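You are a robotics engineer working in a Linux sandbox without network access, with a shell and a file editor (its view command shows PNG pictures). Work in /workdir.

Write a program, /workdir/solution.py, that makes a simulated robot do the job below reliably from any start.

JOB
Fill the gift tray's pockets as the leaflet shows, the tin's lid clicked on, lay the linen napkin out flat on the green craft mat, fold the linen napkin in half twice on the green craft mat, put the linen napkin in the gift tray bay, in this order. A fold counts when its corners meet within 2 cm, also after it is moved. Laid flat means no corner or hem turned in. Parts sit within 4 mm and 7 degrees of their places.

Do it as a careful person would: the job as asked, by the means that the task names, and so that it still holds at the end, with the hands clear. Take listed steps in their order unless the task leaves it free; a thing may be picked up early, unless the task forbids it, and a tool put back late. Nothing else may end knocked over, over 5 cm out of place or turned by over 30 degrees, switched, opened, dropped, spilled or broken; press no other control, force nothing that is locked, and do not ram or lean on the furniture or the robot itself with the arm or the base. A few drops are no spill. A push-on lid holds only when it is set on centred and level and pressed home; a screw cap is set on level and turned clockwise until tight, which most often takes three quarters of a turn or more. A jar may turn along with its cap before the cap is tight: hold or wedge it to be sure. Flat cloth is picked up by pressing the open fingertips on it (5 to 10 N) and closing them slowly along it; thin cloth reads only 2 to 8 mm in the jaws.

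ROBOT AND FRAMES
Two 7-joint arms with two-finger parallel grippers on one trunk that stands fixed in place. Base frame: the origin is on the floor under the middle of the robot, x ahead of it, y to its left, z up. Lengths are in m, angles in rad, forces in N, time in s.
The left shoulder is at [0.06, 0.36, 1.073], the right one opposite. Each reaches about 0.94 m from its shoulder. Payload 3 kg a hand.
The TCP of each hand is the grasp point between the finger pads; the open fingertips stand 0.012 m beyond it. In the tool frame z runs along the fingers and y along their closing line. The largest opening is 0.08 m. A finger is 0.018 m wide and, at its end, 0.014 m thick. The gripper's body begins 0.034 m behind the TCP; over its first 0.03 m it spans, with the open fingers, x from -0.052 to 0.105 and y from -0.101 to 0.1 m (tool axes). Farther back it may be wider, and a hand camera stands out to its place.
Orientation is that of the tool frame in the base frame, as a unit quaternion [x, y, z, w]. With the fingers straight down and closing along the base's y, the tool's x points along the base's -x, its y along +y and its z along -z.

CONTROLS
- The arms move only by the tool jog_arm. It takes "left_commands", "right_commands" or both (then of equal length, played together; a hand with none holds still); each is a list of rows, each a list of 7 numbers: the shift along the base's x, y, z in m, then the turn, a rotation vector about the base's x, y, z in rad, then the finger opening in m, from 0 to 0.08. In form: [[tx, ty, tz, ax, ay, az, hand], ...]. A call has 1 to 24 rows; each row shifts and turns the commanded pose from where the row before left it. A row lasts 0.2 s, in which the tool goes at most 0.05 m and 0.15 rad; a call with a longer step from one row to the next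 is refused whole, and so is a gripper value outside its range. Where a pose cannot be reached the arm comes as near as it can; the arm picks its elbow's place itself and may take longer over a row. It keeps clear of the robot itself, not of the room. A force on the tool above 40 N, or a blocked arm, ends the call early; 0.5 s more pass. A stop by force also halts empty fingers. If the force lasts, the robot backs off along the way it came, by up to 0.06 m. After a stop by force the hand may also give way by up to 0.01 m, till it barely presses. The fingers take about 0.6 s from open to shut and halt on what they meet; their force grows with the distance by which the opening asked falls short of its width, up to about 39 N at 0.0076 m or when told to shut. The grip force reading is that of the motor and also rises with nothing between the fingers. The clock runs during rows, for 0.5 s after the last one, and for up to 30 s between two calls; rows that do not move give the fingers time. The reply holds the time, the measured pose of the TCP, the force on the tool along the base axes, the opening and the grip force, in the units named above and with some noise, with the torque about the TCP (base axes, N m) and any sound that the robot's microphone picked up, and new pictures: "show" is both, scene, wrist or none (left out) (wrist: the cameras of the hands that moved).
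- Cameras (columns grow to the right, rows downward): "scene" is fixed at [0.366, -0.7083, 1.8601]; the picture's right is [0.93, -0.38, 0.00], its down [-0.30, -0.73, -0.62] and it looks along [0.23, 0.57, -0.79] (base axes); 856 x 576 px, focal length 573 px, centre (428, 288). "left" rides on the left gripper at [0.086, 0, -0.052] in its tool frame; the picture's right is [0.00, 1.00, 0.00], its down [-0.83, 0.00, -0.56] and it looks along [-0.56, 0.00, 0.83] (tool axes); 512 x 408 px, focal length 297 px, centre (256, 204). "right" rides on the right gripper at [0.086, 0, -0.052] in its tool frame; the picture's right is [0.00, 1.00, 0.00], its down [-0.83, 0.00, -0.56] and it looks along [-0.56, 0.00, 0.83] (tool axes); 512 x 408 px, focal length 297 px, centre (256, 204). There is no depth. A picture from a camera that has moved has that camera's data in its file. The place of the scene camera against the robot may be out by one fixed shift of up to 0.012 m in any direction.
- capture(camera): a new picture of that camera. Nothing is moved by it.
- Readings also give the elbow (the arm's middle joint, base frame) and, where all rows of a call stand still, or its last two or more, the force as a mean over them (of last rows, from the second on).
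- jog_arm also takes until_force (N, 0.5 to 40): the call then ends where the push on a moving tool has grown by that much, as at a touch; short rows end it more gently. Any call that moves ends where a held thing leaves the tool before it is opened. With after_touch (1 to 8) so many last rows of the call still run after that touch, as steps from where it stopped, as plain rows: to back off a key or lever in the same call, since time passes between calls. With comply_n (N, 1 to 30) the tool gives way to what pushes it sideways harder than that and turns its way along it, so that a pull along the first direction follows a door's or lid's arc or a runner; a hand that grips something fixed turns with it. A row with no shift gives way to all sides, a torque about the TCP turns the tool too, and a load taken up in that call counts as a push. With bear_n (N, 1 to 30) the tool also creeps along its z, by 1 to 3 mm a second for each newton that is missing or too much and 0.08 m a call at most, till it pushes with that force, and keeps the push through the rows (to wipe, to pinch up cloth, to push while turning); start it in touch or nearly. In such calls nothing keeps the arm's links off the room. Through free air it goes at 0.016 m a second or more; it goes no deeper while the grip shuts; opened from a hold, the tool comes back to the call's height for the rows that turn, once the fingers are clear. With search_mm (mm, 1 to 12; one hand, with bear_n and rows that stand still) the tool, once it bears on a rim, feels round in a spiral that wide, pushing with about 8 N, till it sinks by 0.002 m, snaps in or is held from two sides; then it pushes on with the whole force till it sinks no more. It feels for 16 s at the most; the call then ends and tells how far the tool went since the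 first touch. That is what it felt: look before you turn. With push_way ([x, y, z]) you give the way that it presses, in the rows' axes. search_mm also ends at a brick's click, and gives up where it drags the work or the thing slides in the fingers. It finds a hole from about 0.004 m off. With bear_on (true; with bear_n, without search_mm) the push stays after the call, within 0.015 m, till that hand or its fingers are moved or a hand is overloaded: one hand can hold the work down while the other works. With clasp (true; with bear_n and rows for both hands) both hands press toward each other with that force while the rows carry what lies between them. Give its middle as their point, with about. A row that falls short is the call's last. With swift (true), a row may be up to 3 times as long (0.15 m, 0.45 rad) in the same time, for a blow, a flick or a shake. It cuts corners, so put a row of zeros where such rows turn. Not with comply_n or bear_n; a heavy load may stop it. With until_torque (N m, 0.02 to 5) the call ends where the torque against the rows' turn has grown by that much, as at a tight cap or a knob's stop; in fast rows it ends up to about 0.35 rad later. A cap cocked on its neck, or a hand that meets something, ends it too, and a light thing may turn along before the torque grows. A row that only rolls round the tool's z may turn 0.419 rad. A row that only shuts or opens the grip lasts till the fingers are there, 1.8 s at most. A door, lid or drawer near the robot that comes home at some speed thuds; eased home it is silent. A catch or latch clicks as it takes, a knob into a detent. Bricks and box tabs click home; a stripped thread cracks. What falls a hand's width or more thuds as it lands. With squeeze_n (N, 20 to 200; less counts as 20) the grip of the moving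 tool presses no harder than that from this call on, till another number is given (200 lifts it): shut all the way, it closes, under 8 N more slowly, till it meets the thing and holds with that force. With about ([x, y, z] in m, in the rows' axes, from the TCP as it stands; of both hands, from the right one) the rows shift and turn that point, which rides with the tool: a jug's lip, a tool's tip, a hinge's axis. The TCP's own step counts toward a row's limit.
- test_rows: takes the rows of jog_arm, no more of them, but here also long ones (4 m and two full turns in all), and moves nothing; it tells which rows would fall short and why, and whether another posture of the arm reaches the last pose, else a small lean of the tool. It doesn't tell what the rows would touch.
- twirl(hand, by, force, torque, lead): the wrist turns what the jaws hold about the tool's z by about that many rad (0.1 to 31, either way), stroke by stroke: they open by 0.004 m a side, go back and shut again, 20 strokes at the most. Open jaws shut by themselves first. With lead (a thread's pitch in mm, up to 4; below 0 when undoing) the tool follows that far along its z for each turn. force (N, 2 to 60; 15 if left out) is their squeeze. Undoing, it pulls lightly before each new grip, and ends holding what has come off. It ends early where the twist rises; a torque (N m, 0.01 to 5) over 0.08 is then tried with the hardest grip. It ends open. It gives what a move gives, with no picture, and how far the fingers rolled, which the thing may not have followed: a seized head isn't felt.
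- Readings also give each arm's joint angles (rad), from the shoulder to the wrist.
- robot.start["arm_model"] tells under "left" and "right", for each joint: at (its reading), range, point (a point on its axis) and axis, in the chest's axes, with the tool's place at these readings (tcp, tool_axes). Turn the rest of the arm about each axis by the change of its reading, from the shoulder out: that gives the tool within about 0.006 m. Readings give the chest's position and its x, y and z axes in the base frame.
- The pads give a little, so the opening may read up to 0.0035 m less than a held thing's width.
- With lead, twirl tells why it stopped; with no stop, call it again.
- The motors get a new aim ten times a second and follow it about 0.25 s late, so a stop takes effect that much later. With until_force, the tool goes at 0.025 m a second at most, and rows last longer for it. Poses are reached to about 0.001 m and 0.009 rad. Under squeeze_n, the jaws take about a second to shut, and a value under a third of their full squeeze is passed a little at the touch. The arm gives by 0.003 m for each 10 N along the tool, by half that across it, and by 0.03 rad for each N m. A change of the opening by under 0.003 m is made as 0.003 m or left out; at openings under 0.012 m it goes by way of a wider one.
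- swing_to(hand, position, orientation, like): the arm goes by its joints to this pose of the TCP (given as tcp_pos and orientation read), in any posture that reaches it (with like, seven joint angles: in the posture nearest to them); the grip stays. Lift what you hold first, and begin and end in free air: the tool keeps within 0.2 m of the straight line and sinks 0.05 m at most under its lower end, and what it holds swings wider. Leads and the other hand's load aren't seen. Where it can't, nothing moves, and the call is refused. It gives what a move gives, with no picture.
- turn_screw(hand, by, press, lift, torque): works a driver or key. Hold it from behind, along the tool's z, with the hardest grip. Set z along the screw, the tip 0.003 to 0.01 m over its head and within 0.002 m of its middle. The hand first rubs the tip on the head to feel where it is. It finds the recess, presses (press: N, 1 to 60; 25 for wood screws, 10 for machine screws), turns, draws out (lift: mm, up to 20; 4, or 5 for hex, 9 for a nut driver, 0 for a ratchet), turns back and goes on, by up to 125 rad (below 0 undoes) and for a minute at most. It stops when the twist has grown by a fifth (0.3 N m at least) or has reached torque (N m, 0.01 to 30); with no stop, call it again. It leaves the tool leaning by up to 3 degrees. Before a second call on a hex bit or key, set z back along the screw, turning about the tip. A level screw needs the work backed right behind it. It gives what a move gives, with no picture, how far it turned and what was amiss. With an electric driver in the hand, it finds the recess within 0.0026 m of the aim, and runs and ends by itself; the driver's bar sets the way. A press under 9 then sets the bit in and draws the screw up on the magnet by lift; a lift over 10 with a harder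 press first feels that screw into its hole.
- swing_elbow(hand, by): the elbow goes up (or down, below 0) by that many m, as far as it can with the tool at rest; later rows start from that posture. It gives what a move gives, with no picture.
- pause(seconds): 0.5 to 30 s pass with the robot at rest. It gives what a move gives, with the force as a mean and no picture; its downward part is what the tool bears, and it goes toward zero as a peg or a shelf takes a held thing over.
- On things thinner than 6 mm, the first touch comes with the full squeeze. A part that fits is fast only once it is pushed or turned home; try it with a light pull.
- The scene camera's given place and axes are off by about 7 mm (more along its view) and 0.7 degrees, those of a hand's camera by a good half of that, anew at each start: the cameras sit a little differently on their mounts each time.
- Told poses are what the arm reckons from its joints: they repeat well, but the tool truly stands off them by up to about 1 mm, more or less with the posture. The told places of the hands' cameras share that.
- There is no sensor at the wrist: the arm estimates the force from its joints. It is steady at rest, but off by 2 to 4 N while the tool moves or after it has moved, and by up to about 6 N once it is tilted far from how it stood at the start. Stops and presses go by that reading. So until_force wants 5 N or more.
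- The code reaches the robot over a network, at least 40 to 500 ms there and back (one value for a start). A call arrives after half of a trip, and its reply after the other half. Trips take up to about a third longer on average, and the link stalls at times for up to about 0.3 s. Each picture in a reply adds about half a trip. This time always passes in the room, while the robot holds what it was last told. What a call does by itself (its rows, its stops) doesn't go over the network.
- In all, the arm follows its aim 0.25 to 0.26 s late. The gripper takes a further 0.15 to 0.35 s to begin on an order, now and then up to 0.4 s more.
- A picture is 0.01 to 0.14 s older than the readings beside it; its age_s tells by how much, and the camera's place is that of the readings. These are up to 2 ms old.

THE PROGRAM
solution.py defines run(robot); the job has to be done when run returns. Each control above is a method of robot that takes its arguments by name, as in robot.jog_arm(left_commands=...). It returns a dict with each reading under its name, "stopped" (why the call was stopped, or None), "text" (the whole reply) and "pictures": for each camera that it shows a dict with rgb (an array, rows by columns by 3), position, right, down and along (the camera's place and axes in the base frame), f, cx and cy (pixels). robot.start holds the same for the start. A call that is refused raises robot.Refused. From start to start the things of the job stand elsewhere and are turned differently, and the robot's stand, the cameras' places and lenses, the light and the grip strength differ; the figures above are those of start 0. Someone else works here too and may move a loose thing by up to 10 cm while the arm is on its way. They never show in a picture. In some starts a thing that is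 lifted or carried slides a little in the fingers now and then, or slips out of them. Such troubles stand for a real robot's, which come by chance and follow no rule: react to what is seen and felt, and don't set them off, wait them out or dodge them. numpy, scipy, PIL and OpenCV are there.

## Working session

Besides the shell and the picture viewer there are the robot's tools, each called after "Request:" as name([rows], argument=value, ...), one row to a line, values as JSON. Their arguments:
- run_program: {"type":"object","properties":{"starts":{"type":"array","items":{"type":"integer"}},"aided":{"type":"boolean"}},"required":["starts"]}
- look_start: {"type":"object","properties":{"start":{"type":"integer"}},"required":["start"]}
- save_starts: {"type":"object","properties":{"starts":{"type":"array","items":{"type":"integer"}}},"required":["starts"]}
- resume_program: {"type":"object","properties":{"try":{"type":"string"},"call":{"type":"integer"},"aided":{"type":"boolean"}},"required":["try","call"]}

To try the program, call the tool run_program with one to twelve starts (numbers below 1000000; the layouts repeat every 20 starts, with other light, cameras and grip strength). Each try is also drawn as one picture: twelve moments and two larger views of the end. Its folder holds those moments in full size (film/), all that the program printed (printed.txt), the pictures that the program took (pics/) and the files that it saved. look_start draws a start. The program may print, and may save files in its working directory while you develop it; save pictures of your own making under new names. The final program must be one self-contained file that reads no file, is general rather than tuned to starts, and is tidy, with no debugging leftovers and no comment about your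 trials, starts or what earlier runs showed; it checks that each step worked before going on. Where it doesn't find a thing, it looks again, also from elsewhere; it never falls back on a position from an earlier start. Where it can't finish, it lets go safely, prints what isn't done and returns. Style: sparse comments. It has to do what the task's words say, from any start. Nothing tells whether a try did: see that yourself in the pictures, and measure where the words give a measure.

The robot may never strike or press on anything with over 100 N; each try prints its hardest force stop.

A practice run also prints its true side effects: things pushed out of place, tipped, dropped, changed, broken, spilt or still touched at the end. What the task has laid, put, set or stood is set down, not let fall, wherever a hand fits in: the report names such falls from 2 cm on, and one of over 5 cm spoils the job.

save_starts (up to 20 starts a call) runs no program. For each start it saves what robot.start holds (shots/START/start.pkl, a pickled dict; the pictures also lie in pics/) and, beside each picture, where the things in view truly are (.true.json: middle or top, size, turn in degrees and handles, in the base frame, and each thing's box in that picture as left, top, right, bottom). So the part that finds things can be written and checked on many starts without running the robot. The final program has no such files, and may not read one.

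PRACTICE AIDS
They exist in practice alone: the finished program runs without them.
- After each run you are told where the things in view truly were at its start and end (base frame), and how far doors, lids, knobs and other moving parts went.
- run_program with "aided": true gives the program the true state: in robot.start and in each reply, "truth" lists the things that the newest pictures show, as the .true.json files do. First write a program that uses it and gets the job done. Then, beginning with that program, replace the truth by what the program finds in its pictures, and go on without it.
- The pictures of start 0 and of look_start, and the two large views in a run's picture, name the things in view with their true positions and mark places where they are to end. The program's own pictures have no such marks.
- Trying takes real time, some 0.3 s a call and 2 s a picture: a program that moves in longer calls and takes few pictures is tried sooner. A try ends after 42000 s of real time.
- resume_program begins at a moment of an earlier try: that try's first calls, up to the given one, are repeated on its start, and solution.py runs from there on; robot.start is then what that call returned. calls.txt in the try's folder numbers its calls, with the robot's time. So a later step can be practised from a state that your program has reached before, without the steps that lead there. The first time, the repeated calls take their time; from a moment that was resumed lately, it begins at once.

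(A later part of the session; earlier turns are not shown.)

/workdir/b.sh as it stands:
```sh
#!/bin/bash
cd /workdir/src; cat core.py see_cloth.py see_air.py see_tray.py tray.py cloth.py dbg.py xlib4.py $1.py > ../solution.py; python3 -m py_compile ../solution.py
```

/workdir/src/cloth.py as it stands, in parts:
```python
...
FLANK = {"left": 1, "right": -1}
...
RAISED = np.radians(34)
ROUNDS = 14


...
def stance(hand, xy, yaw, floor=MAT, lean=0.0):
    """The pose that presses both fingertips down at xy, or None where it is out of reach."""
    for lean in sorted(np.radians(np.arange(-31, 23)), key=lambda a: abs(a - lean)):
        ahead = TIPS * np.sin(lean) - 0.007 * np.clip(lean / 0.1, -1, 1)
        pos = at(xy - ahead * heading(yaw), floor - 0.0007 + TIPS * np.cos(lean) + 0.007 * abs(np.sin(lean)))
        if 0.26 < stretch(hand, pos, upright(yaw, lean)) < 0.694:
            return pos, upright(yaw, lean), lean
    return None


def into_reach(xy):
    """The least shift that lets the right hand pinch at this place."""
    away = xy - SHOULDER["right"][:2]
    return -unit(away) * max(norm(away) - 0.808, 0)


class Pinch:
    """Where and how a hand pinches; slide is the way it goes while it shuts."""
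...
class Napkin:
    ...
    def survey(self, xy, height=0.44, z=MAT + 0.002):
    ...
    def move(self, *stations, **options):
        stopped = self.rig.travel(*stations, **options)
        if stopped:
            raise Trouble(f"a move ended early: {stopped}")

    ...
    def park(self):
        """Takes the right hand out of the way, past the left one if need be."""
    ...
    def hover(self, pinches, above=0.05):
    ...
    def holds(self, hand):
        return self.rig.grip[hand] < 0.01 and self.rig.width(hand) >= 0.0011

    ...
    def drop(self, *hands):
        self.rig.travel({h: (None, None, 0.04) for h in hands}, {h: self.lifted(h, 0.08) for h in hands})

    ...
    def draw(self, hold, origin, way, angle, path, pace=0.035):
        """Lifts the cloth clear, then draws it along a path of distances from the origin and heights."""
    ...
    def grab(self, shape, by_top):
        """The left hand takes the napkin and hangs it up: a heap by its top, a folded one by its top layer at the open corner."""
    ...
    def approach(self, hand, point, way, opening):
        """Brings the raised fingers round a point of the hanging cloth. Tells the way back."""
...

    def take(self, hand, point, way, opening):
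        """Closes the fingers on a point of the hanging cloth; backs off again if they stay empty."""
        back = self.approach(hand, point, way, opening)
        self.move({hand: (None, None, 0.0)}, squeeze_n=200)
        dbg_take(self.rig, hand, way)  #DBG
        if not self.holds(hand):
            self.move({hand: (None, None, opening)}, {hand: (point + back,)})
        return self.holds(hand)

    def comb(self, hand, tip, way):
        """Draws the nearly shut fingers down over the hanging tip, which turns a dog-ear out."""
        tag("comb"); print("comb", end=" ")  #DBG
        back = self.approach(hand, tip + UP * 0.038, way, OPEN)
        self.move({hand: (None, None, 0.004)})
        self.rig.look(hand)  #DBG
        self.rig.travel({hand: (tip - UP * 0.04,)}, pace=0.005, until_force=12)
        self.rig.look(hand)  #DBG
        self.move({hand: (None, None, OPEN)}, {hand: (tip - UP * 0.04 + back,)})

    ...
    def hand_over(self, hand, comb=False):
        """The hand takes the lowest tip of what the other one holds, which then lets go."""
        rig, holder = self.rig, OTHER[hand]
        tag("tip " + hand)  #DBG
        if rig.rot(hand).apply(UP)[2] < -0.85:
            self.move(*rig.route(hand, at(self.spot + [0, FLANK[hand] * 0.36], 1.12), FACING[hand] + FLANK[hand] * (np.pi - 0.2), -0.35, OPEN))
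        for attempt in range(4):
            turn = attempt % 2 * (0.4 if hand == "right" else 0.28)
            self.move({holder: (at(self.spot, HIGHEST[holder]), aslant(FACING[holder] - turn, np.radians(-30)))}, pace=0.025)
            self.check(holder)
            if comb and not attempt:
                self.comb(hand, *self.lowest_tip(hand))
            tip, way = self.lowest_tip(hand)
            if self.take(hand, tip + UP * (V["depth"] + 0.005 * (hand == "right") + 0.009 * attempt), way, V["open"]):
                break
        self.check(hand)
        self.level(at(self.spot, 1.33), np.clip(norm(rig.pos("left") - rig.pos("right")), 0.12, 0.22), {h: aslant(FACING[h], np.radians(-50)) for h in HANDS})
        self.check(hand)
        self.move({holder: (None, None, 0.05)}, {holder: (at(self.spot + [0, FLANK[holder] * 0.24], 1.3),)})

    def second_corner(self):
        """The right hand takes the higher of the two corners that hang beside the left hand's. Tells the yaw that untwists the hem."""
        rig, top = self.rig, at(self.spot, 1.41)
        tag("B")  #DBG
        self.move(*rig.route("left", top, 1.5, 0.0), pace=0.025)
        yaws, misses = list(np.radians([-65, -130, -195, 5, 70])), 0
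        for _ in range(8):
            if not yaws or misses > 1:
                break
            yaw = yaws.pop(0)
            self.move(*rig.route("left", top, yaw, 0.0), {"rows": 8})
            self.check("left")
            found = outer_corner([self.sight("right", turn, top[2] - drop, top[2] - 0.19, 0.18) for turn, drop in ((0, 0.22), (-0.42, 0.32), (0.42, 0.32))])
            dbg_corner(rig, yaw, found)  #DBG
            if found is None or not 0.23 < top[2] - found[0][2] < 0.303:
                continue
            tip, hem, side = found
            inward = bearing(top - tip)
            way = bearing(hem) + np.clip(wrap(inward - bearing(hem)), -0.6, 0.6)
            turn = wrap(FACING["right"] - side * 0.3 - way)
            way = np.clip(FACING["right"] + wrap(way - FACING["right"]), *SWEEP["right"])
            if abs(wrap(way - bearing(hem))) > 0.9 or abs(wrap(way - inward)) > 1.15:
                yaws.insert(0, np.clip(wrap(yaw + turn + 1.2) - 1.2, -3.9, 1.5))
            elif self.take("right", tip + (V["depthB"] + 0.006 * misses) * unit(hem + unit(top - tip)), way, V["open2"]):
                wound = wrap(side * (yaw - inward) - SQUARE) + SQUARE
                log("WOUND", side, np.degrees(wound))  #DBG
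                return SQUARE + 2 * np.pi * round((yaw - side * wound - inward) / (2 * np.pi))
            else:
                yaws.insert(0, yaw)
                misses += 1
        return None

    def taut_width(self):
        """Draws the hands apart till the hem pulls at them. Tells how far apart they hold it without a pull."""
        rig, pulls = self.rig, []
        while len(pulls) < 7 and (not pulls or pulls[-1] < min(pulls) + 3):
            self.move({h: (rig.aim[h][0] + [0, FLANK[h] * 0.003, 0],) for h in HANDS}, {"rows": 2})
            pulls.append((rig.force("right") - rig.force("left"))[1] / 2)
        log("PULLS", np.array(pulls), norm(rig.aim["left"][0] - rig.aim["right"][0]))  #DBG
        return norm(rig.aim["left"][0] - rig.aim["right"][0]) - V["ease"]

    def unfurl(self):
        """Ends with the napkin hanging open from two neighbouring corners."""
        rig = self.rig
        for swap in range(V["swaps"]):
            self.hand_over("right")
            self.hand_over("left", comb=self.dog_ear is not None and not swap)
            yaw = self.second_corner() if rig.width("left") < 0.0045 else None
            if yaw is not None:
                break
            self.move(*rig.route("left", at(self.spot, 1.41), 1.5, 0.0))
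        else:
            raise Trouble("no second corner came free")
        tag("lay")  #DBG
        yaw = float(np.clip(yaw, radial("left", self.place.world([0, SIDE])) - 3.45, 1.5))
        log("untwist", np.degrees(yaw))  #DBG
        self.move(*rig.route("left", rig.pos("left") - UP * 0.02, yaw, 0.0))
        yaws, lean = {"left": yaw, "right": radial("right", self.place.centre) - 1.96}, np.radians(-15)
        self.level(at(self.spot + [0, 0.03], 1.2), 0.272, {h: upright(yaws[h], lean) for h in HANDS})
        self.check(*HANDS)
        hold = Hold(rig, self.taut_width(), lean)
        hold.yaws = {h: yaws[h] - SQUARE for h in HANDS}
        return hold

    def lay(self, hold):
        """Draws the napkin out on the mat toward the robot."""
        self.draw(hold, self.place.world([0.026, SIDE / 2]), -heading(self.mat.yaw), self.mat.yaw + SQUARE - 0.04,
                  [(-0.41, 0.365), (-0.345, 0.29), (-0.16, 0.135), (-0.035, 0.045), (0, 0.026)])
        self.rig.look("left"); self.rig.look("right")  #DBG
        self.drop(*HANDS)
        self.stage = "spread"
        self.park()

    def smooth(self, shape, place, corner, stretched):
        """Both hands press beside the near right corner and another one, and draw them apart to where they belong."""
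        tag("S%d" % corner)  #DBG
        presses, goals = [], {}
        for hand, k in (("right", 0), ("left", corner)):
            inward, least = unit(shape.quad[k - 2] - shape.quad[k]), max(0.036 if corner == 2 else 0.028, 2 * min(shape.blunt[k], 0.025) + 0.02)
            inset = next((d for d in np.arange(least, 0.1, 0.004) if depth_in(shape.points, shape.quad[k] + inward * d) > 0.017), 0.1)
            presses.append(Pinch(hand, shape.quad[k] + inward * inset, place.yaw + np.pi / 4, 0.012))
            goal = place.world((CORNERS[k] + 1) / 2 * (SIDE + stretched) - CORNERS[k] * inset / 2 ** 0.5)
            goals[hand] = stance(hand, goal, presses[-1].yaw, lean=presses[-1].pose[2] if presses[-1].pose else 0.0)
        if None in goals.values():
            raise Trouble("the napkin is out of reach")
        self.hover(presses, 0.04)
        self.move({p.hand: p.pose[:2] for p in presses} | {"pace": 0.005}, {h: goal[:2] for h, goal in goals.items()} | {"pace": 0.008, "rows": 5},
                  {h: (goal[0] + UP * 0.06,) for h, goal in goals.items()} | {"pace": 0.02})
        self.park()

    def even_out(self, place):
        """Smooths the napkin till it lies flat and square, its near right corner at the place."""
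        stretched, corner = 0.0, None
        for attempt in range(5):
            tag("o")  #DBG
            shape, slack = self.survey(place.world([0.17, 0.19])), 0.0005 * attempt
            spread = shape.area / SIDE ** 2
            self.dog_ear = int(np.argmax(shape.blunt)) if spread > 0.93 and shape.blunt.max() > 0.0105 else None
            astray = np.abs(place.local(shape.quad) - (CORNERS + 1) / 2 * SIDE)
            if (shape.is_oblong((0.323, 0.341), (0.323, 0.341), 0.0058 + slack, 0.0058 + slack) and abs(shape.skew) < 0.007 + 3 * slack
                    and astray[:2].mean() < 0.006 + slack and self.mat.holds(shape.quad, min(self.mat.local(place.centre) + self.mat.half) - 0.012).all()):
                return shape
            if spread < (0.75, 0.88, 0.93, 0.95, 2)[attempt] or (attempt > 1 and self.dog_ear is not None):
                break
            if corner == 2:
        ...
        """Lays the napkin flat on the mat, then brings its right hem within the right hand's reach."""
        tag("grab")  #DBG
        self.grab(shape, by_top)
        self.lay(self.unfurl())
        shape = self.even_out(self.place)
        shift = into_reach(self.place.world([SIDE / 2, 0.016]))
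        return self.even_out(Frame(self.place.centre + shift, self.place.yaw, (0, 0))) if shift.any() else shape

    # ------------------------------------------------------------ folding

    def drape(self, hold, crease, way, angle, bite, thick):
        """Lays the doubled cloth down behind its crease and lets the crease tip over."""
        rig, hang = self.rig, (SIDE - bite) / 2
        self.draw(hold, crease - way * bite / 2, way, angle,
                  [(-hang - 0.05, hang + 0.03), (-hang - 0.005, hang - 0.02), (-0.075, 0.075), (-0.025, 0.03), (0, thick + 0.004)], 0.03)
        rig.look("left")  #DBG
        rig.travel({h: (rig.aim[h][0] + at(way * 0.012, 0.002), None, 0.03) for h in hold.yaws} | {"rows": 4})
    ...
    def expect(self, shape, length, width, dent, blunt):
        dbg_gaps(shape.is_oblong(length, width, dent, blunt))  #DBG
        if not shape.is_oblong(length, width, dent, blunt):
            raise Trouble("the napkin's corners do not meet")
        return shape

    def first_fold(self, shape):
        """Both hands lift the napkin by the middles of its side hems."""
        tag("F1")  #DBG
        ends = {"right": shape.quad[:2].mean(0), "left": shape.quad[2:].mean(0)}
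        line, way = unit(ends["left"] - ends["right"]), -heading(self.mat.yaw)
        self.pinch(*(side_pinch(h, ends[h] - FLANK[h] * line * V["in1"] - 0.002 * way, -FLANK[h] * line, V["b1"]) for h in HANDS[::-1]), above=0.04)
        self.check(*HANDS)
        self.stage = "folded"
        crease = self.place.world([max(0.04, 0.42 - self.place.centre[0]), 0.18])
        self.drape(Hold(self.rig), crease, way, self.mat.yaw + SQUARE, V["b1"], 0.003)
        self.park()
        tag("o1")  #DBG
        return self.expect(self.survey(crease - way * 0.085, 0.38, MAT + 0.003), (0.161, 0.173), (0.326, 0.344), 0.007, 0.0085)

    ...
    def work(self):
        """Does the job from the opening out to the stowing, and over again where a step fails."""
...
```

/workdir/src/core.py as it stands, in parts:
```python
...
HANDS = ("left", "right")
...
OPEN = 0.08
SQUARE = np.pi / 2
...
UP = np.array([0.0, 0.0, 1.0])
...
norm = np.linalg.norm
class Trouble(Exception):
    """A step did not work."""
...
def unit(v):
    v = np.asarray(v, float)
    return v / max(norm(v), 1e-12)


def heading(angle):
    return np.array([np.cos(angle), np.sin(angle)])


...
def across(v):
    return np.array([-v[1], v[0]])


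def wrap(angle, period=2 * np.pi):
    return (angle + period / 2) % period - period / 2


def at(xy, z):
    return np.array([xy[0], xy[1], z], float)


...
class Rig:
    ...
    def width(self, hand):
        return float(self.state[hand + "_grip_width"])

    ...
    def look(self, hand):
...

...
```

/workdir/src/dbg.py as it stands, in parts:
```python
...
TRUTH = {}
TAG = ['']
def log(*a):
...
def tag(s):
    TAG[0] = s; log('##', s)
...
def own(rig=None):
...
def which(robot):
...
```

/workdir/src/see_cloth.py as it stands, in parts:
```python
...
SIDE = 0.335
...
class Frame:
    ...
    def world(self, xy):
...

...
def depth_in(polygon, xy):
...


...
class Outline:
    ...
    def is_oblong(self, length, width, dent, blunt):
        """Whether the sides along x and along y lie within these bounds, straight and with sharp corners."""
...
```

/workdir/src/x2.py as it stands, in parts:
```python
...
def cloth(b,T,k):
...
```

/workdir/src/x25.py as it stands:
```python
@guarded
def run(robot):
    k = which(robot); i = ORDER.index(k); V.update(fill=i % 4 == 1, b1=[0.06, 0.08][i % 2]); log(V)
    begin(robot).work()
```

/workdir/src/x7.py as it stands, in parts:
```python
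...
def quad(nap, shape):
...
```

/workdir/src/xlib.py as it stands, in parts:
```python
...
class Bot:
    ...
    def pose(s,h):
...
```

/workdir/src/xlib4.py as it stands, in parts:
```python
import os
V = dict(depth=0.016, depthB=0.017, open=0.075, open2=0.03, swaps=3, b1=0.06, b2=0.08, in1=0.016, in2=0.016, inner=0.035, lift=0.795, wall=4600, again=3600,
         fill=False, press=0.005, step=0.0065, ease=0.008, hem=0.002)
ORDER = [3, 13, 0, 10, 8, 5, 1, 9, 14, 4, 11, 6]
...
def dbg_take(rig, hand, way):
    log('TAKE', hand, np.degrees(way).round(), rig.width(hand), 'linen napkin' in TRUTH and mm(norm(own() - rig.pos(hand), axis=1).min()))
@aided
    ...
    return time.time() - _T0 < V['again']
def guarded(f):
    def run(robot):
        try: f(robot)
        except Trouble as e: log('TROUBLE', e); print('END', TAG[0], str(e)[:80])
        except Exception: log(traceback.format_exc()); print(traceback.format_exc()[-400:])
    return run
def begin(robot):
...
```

View /workdir/v/a.png

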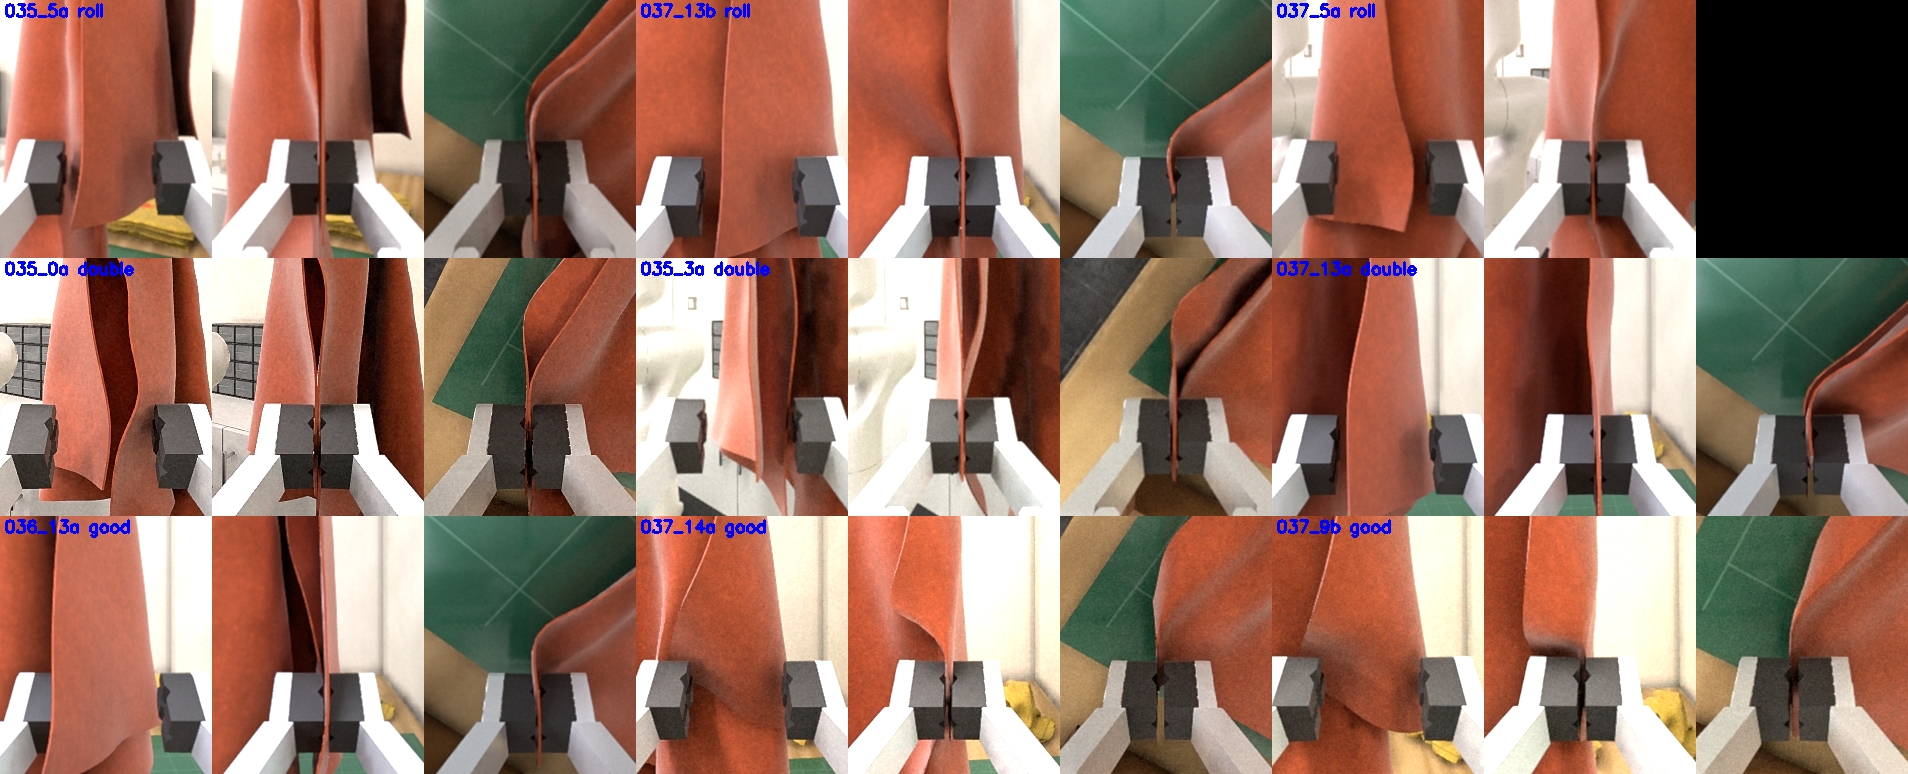

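```bash
cd /workdir; cp src/cloth.py src/cloth_v8.py; python3 - <<'E'
s=open('src/cloth.py').read()
def rep(a,b):
    global s
    assert s.count(a)==1,(s.count(a),a)
    s=s.replace(a,b)
rep('ROUNDS = 14\n','ONE_LAYER = 0.00205\nROUNDS = 14\n')
a=s.index('    def take(self, hand, point'); b=s.index('    def comb(')
s=s[:a]+'''    def take(self, hand, point, way, opening, side=0, most=OPEN):
        """Closes on a point of the hanging cloth, the finger on that side at rest. Backs off from an empty or too thick bite."""
        back, aside = self.approach(hand, point, way, opening), at(across(heading(way)) * side * 0.45 * opening, 0)
        self.move(*({hand: (point + t * aside, None, opening * (1 - t))} for t in (0.2, 0.4, 0.6, 1) if side), {hand: (None, None, 0.0)}, squeeze_n=200)
        dbg_take(self.rig, hand, way)  #DBG
        if side: self.rig.look(hand)  #DBG
        bite = self.rig.width(hand) * self.holds(hand)
        if not 0 < bite < most:
            self.move({hand: (point, None, opening)}, {hand: (point + back,)})
        return bite

'''+s[b:]
rep('''            if self.take(hand, tip + UP * (V["depth"] + 0.005 * (hand == "right") + 0.009 * attempt), way, V["open"]):''',
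    '''            if self.take(hand, tip + UP * (0.016 + 0.005 * (hand == "right") + 0.009 * attempt), way, 0.075):''')
rep('''        tag("tip " + hand)  #DBG
''','''        tag("tip " + hand)  #DBG
        if time.time() - _T0 > V["wall"]: raise SystemError("wall")  #DBG
''')
rep('''        yaws, misses = list(np.radians([-65, -130, -195, 5, 70])), 0
        for _ in range(8):
            if not yaws or misses > 1:
                break
''','''        yaws, bites, depth = list(np.radians([-65, -130, -195, 5, 70])), [], 0.017
        for attempt in range(10):
            if not yaws or attempt > 7 + len(bites) or len(bites) > 2:
                break
''')
a=s.index('            elif self.take("right", tip + (V["depthB"]'); b=s.index('        return None\n\n    def taut_width')
s=s[:a]+'''                continue
            bites.append(self.take("right", tip + depth * unit(hem + unit(top - tip)), way, 0.03, side, ONE_LAYER if len(bites) < 2 else OPEN))
            if self.holds("right"):
                wound = wrap(side * (yaw - inward) - 1.83) + 1.83
                log("WOUND", side, np.degrees(wound))  #DBG
                return SQUARE + 2 * np.pi * round((yaw - side * wound - inward) / (2 * np.pi))
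            yaws.insert(0, yaw)
            depth = 0.013 if bites[-1] else depth + 0.005
'''+s[b:]
rep('''        for swap in range(V["swaps"]):''','''        for swap in range(4):''')
rep('''if rig.width("left") < 0.0045 else None''','''if rig.width("left") < ONE_LAYER + 0.001 * (swap > 1) + 0.0001 else None''')
rep('''- V["ease"]''','''- 0.008''')
a=s.index('    def lay(self, hold)'); b=s.index('    # ------------------------------------------------------------ folding')
s=s[:a]+'''    def lay(self, hold):
        """Draws the napkin out on the mat toward the robot, brushing its lower hem back first."""
        end = self.place.world([0.032, SIDE / 2 + 0.002])
        run = min(self.mat.half[0] - 0.06 - self.mat.local(end)[0], 0.42)
        self.draw(hold, end, -heading(self.mat.yaw), self.mat.yaw + SQUARE - 0.04,
                  [(-run, 0.355), (0.01 - run, 0.332), (0.05 - run, 0.312), (0.09 - run, 0.288), (-0.16, 0.14), (-0.035, 0.045), (0, 0.026)])
        self.rig.look("left"); self.rig.look("right")  #DBG
        self.drop(*HANDS)
        self.stage = "spread"
        self.park()

    def smooth(self, shape, middle, stretched):
        """Both hands press beside two opposite corners and draw them apart, till the napkin is square about this middle."""
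        tag("S")  #DBG
        presses, goals, diagonal = [], {}, self.mat.yaw + np.pi / 4
        for hand, k in (("right", 0), ("left", 2)):
            inward, least = unit(shape.quad[k - 2] - shape.quad[k]), max(0.036, 2 * min(shape.blunt[k], 0.025) + 0.02)
            inset = next((d for d in np.arange(least, 0.1, 0.004) if depth_in(shape.points, shape.quad[k] + inward * d) > 0.017), 0.1)
            presses.append(Pinch(hand, shape.quad[k] + inward * inset, diagonal, 0.012))
            goal = middle + FLANK[hand] * ((SIDE + stretched) / 2 ** 0.5 - inset) * heading(diagonal)
            goals[hand] = stance(hand, goal, diagonal, lean=presses[-1].pose[2] if presses[-1].pose else 0.0)
        if None in goals.values():
            raise Trouble("the napkin is out of reach")
        self.hover(presses, 0.04)
        self.move({p.hand: p.pose[:2] for p in presses} | {"pace": 0.005}, {h: goal[:2] for h, goal in goals.items()} | {"pace": 0.008, "rows": 5},
                  {h: (goal[0] + UP * 0.06,) for h, goal in goals.items()} | {"pace": 0.02})
        self.park()

    def onto_mat(self, middle):
        local = self.place.local(middle) - SIDE / 2
        return (np.clip(local, -0.002, [0.05, 0.03]) - local) @ self.place.axes

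    def toward_right_hand(self, middle):
        return into_reach(middle - (SIDE / 2 - 0.016) * self.place.axes[1])

    def even_out(self, shift_of):
        """Smooths the napkin till it lies flat and square, and needs no further shift."""
        stretched = 0.0
        for attempt in range(4):
            tag("o")  #DBG
            shape, slack = self.survey(self.place.world([0.17, 0.19])), min(0.0016 * attempt, 0.0033)
            spread, middle = shape.area / SIDE ** 2, shape.quad[::2].mean(0)
            self.dog_ear = int(np.argmax(shape.blunt)) if spread > 0.93 and 0.0095 < shape.blunt.max() < 0.035 else None
            if (shape.is_oblong((0.323, 0.342), (0.323, 0.342), 0.0058 + slack, 0.0058 + slack) and abs(shape.skew) < 0.007 + 2 * slack
                    and norm(shift_of(middle)) < 0.005 and abs(shape.turn - self.mat.yaw) < 0.03):
                return shape
            if spread < (0.8, 0.92, 0.945, 2)[attempt] or shape.blunt.max() > 0.04:
                break
            stretched += np.clip(0.35 * shape.skew, -0.003, 0.003) * (attempt > 0)
            self.smooth(shape, middle + shift_of(middle), stretched)
        raise Trouble("the napkin does not lie flat")

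    def flatten(self, shape, by_top):
        """Lays the napkin flat on the mat, then brings its right hem within the right hand's reach."""
        tag("grab")  #DBG
        self.grab(shape, by_top)
        self.lay(self.unfurl())
        shape = self.even_out(self.onto_mat)
        return self.even_out(self.toward_right_hand) if norm(self.toward_right_hand(shape.quad.mean(0))) > 0.005 else shape

'''+s[b:]
rep('''line * V["in1"] - 0.002 * way''','''line * V["in1"] + 0.0015 * way''')
rep('''        if not shape.is_oblong(length, width, dent, blunt):
            raise Trouble("the napkin's corners''','''        if dbg_lenient(): return shape  #DBG
        if not shape.is_oblong(length, width, dent, blunt):
            raise Trouble("the napkin's corners''')
open('src/cloth.py','w').write(s)
x=open('src/xlib4.py').read()
x=x.replace("b1=0.06, b2=0.08","b1=0.051, b2=0.08, lenient={}")
x=x.replace("def guarded(f):","""def dbg_lenient():
    if 'linen napkin' not in TRUTH: return False
    c = own(); n = 2 if TAG[0].startswith('o1') else 6
    return sorted(1000 * norm(c[i] - c[j]) for i in range(4) for j in range(i))[n - 1] < V['lenient'].get(TAG[0][:2], 0)
def guarded(f):""")
x=x.replace("        except Exception: log(","        except SystemError: print('WALL')\n        except Exception: log(")
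x=x.replace("    log('TAKE', hand,","    if TAG[0] == 'B': print('b%d' % (rig.width(hand) * 1e4), end='')\n    log('TAKE', hand,")
open('src/xlib4.py','w').write(x)
open('src/x26.py','w').write('''@guarded
def run(robot):
    k = which(robot); i = ORDER.index(k); V.update(fill=i % 4 == 2, b2=[0.051, 0.08][i % 2], lenient=dict(o1=25, o2=50, o3=60), wall=4700, again=3500); log(V)
    begin(robot).work()
''')
E
./b.sh x26; cat mock.py | head -70; timeout 500 python3 mock.py 3 13 0 1 2>&1 | tail -12 | cut -c1-300
```

```text
import sys,os,pickle,json,numpy as np,cv2
from scipy.spatial.transform import Rotation as Rot
class Mock:
    class Refused(Exception): pass
    def __init__(s,k,g):
        s.start=pickle.load(open(f'/workdir/shots/{k}/start.pkl','rb')); s.g=g
        T={}
        for c in('scene','left','right'):
            for t in json.load(open(f'/workdir/shots/{k}/pics/000_{c}.true.json'))['things']: T[t['name']]=t
        s.T=T; T['linen napkin']['lies_open']=1; s.start['truth']=list(T.values()); s.M=np.array(T['green craft mat']['top'][:2])
        s.st={k:v for k,v in s.start.items() if k not in('pictures','arm_model')}; s.st['text']=''
        s.yaw={h:0.0 for h in('left','right')}; s.said=set(); s.C=False; s.pl=None
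    def rep(s): return dict(s.st,pictures={},stopped=None)
    def jog_arm(s,**a):
        for h in('left','right'):
            rows=a.get(h+'_commands')
            if rows is None: continue
            assert 1<=len(rows)<=24
            for r in rows:
                m=3 if a.get('swift') else 1
                assert np.linalg.norm(r[:3])<=0.05*m+1e-9 and np.linalg.norm(r[3:6])<=0.15*m+1e-9 and 0<=r[6]<=0.08,r
                p=np.array(s.st[h+'_tcp_pos'])+r[:3]; R=Rot.from_rotvec(r[3:6])*Rot.from_quat(s.st[h+'_orientation'])
                s.st[h+'_tcp_pos']=p.tolist(); s.st[h+'_orientation']=R.as_quat().tolist(); s.st[h+'_grip_width']=max(r[6],0.002)
                y=R.apply([0,1,0]); s.yaw[h]+=s.g['wrap'](np.arctan2(y[1],y[0])-np.pi/2-s.yaw[h])
                q=list(s.st[h+'_joint angles']); q[6]=(s.yaw[h]-s.g['radial'](h,p))*(1 if h=='left' else -1); s.st[h+'_joint angles']=q
                d=s.g['stretch'](h,p,R)
                if h=='right' and p[2]<0.78: s.last=p[:2]
                if (not 0.24<d<0.705 or (not -3.64<q[6]<2.07 and R.apply([0,0,1])[2]<-0.8)) and (s.g['TAG'][0],h) not in s.said: s.said.add((s.g['TAG'][0],h)); print('  !',s.g['TAG'][0],h,p.round(3),round(d,3),round(q[6],2))
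        W=[np.array(s.st[h+'_tcp_pos'])-0.19*Rot.from_quat(s.st[h+'_orientation']).apply([0,0,1]) for h in('left','right')]
        if np.linalg.norm(W[0]-W[1])<0.248: print('  ! wrists',s.g['TAG'][0],np.linalg.norm(W[0]-W[1]))
        s.st['t']+=0.5+0.2*len(rows or a.get('left_commands')); return s.rep()
    def pause(s,**a): return s.rep()
    def capture(s,camera):
        R=Rot.from_quat(s.st[camera+'_orientation']); pos=np.array(s.st[camera+'_tcp_pos'])+R.apply([0.086,0,-0.052])
        p=dict(position=pos,right=R.apply([0,1,0]),down=R.apply([-0.829,0,-0.559]),along=R.apply([-0.559,0,0.829]),f=297.,cx=256,cy=204,rgb=np.zeros((408,512,3),np.uint8))
        v=s.g['View'](p); xy=v.on_plane(np.stack(np.meshgrid(np.arange(512),np.arange(408)),-1),0.743)[...,:2]
        im=p['rgb']; im[:]=(180,150,110); im[(np.abs(xy-s.M)<[0.265,0.29]).all(-1)]=(60,90,75)
        g=s.g; t=g['TAG'][0]; H=g['heading']; nap=g['NAP'][0]
        if t.startswith('tip') or t=='B':
            h='left' if t in('B','tip right') else 'right'; A=np.array(s.st[h+'_tcp_pos']); side=s.side; im[:]=(190,185,175)
            u=np.linspace(0,1,61); phi=s.yaw[h]+np.pi-side*3.7+side*u*7.5
            P=A+np.c_[(0.06-0.03*u)[:,None]*H(phi).T,-np.interp(u,[0,.3,.42,.5,.58,.7,1],[.275,.33,.38,.44,.38,.34,.32])]
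            for i in sorted(range(60),key=lambda i:((pos-P[i])[:2]@H(phi[i])>0,-i)):
                out=(pos-P[i])[:2]@H(phi[i])>0; k=(1-0.9*u[i]) if out else 0.3
                cv2.fillConvexPoly(im,np.int32(v.project([A,P[i],P[i+1]])*16),tuple(np.array([170,80,55])*max(k,.3)),cv2.LINE_AA,4)
            s.T['linen napkin']['top_z']=0.75; s.T['linen napkin']['own_corners']=np.array([A,P[0],P[30],P[60]]).tolist(); cv2.imwrite('last.png',im[...,::-1])
        else:
            sq=np.array([[0,0],[1,0],[1,1],[0,1.]]); W=nap.place.world if nap.place else None
            poly=(s.M+[0.02,-0.5]+sq*0.15 if t in('mat','o0','refind') else W([.05,.02]+sq*[.165,.335]) if t=='o1' else W([.0,.003]+sq*[.335,.165])+g['into_reach'](W([.167,.019])) if t in('o1b','X')
                  else W([.08,.1]+sq*.165) if t=='o2' else s.M+[-0.2-0.03*(not s.C),-0.52]+sq*0.167 if t=='o3' else s.M+[0.04,-0.28]+sq*0.167 if t=='o2b' else s.pl.world(sq*.331+[0.002,0.002]-(g['ROUND'][0]==1)*sq[:,::-1]*[0.02,0]) if s.pl else W(sq*.331+[0.002,0.002]-sq[:,::-1]*[0.02,0]))
            m=np.ones(xy.shape[:2],bool); c=poly.mean(0)
            for a,b in zip(poly,np.roll(poly,-1,0)):
                n=np.array([a[1]-b[1],b[0]-a[0]]); m&=((xy-a)@n)*((c-a)@n)>0
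            im[m]=(140,68,48)
        return dict(s.rep(),pictures={camera:p})
if __name__=='__main__':
    src=open('/workdir/solution.py').read(); os.chdir('/workdir/mockdir')
    for k in map(int,sys.argv[1:]):
        g={}; exec(compile(src,'solution','exec'),g); g['NAP']=[]; g['ROUND']=[0]; t0=g['tag']; g['tag']=lambda t,g=g,t0=t0:(t0(t),g['ROUND'].__setitem__(0,g['ROUND'][0]+(t=='o')))
        init=g['Napkin'].__init__
        def ini(self,*a,init=init,g=g): init(self,*a); g['NAP'].append(self)
        g['Napkin'].__init__=ini
        m=Mock(k,g); m.side=[-1,1][k%2]; m.T['linen napkin'].setdefault('own_corners',np.zeros((4,3)).tolist())
        g['Packer'].prepare=lambda self,m=m:(setattr(self,'rim',np.r_[m.M+[-0.12,-0.48],0.768,0,0,0]),setattr(self,'brown',0.37)); g['Packer'].fill=lambda self:None
        g['Packer'].refind_tray=lambda self:None; g['V']['again']=0; sm=g['Napkin'].smooth; sh=g['Napkin'].shove
        g['Napkin'].smooth=lambda self,a,p,c,d,m=m,sm=sm:(sm(self,a,p,c,d),sm(self,a,p,3,d),setattr(m,'pl',p))
        g['Napkin'].shove=lambda self,*a,m=m,sh=sh,g=g:(sh(self,*a),setattr(m,'C',g['TAG'][0]=='C'))
        print('start',k); g['run'](m); print(' t',round(m.st['t']))

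 t 109
start 1
filled | .b20=100 Traceback (most recent call last):
  File "solution", line 1756, in run
  File "solution", line 1776, in run
  File "solution", line 1654, in work
  File "solution", line 1532, in flatten
  File "solution", line 1524, in even_out
TypeError: <lambda>() missing 1 required positional argument: 'd'

 t 108
```

```bash
cd /workdir; python3 - <<'E'
s=open('mock.py').read()
s=s.replace("lambda self,a,p,c,d,m=m,sm=sm:(sm(self,a,p,c,d),sm(self,a,p,3,d),setattr(m,'pl',p))","lambda self,a,p,d,m=m,sm=sm,g=g:(sm(self,a,p,d),setattr(m,'pl',g['Frame'](p-0.1675,0,(0,0))))")
open('mock.py','w').write(s)
E
timeout 500 python3 mock.py 3 13 0 1 2>&1 | tail -22 | cut -c1-300
```

```text
  File "solution", line 1756, in run
  File "solution", line 1776, in run
  File "solution", line 1663, in work
TypeError: exceptions must derive from BaseException

 t 3130
start 0
filled | .b20=100 =100 o1:139+ o2:442+ C o3:442+ DONE@2 | .b20=100 o1:139+ o2:442+ C o3:442+ DONE@4 | .b20=100 o1:139+ o2:442+ C o3:442+ DONE@6 | .b20=100 o1:139+ o2:442+ C o3:442+ DONE@8 | .b20=100 o1:139+ o2:442+ C o3:442+ DONE@10 | .b20=100 o1:139+ o2:442+ C o3:442+ DONE@12 | .b20=100 o1:139+ o2:
  File "solution", line 1756, in run
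  File "solution", line 1776, in run
  File "solution", line 1663, in work
TypeError: exceptions must derive from BaseException

 t 3099
start 1
filled | .b20=100 =100 o1:139+ o2:442+ C o3:442+ DONE@2 | .b20=100 o1:139+ o2:442+ C o3:442+ DONE@4 | .b20=100 o1:139+ o2:442+ C o3:442+ DONE@6 | .b20=100 o1:139+ o2:442+ C o3:442+ DONE@8 | .b20=100 o1:139+ o2:442+ C o3:442+ DONE@10 | .b20=100 o1:139+ o2:442+ C o3:442+ DONE@13 | .b20=100 o1:139+ o2:
  File "solution", line 1756, in run
  File "solution", line 1776, in run
  File "solution", line 1663, in work
TypeError: exceptions must derive from BaseException

 t 3094
```

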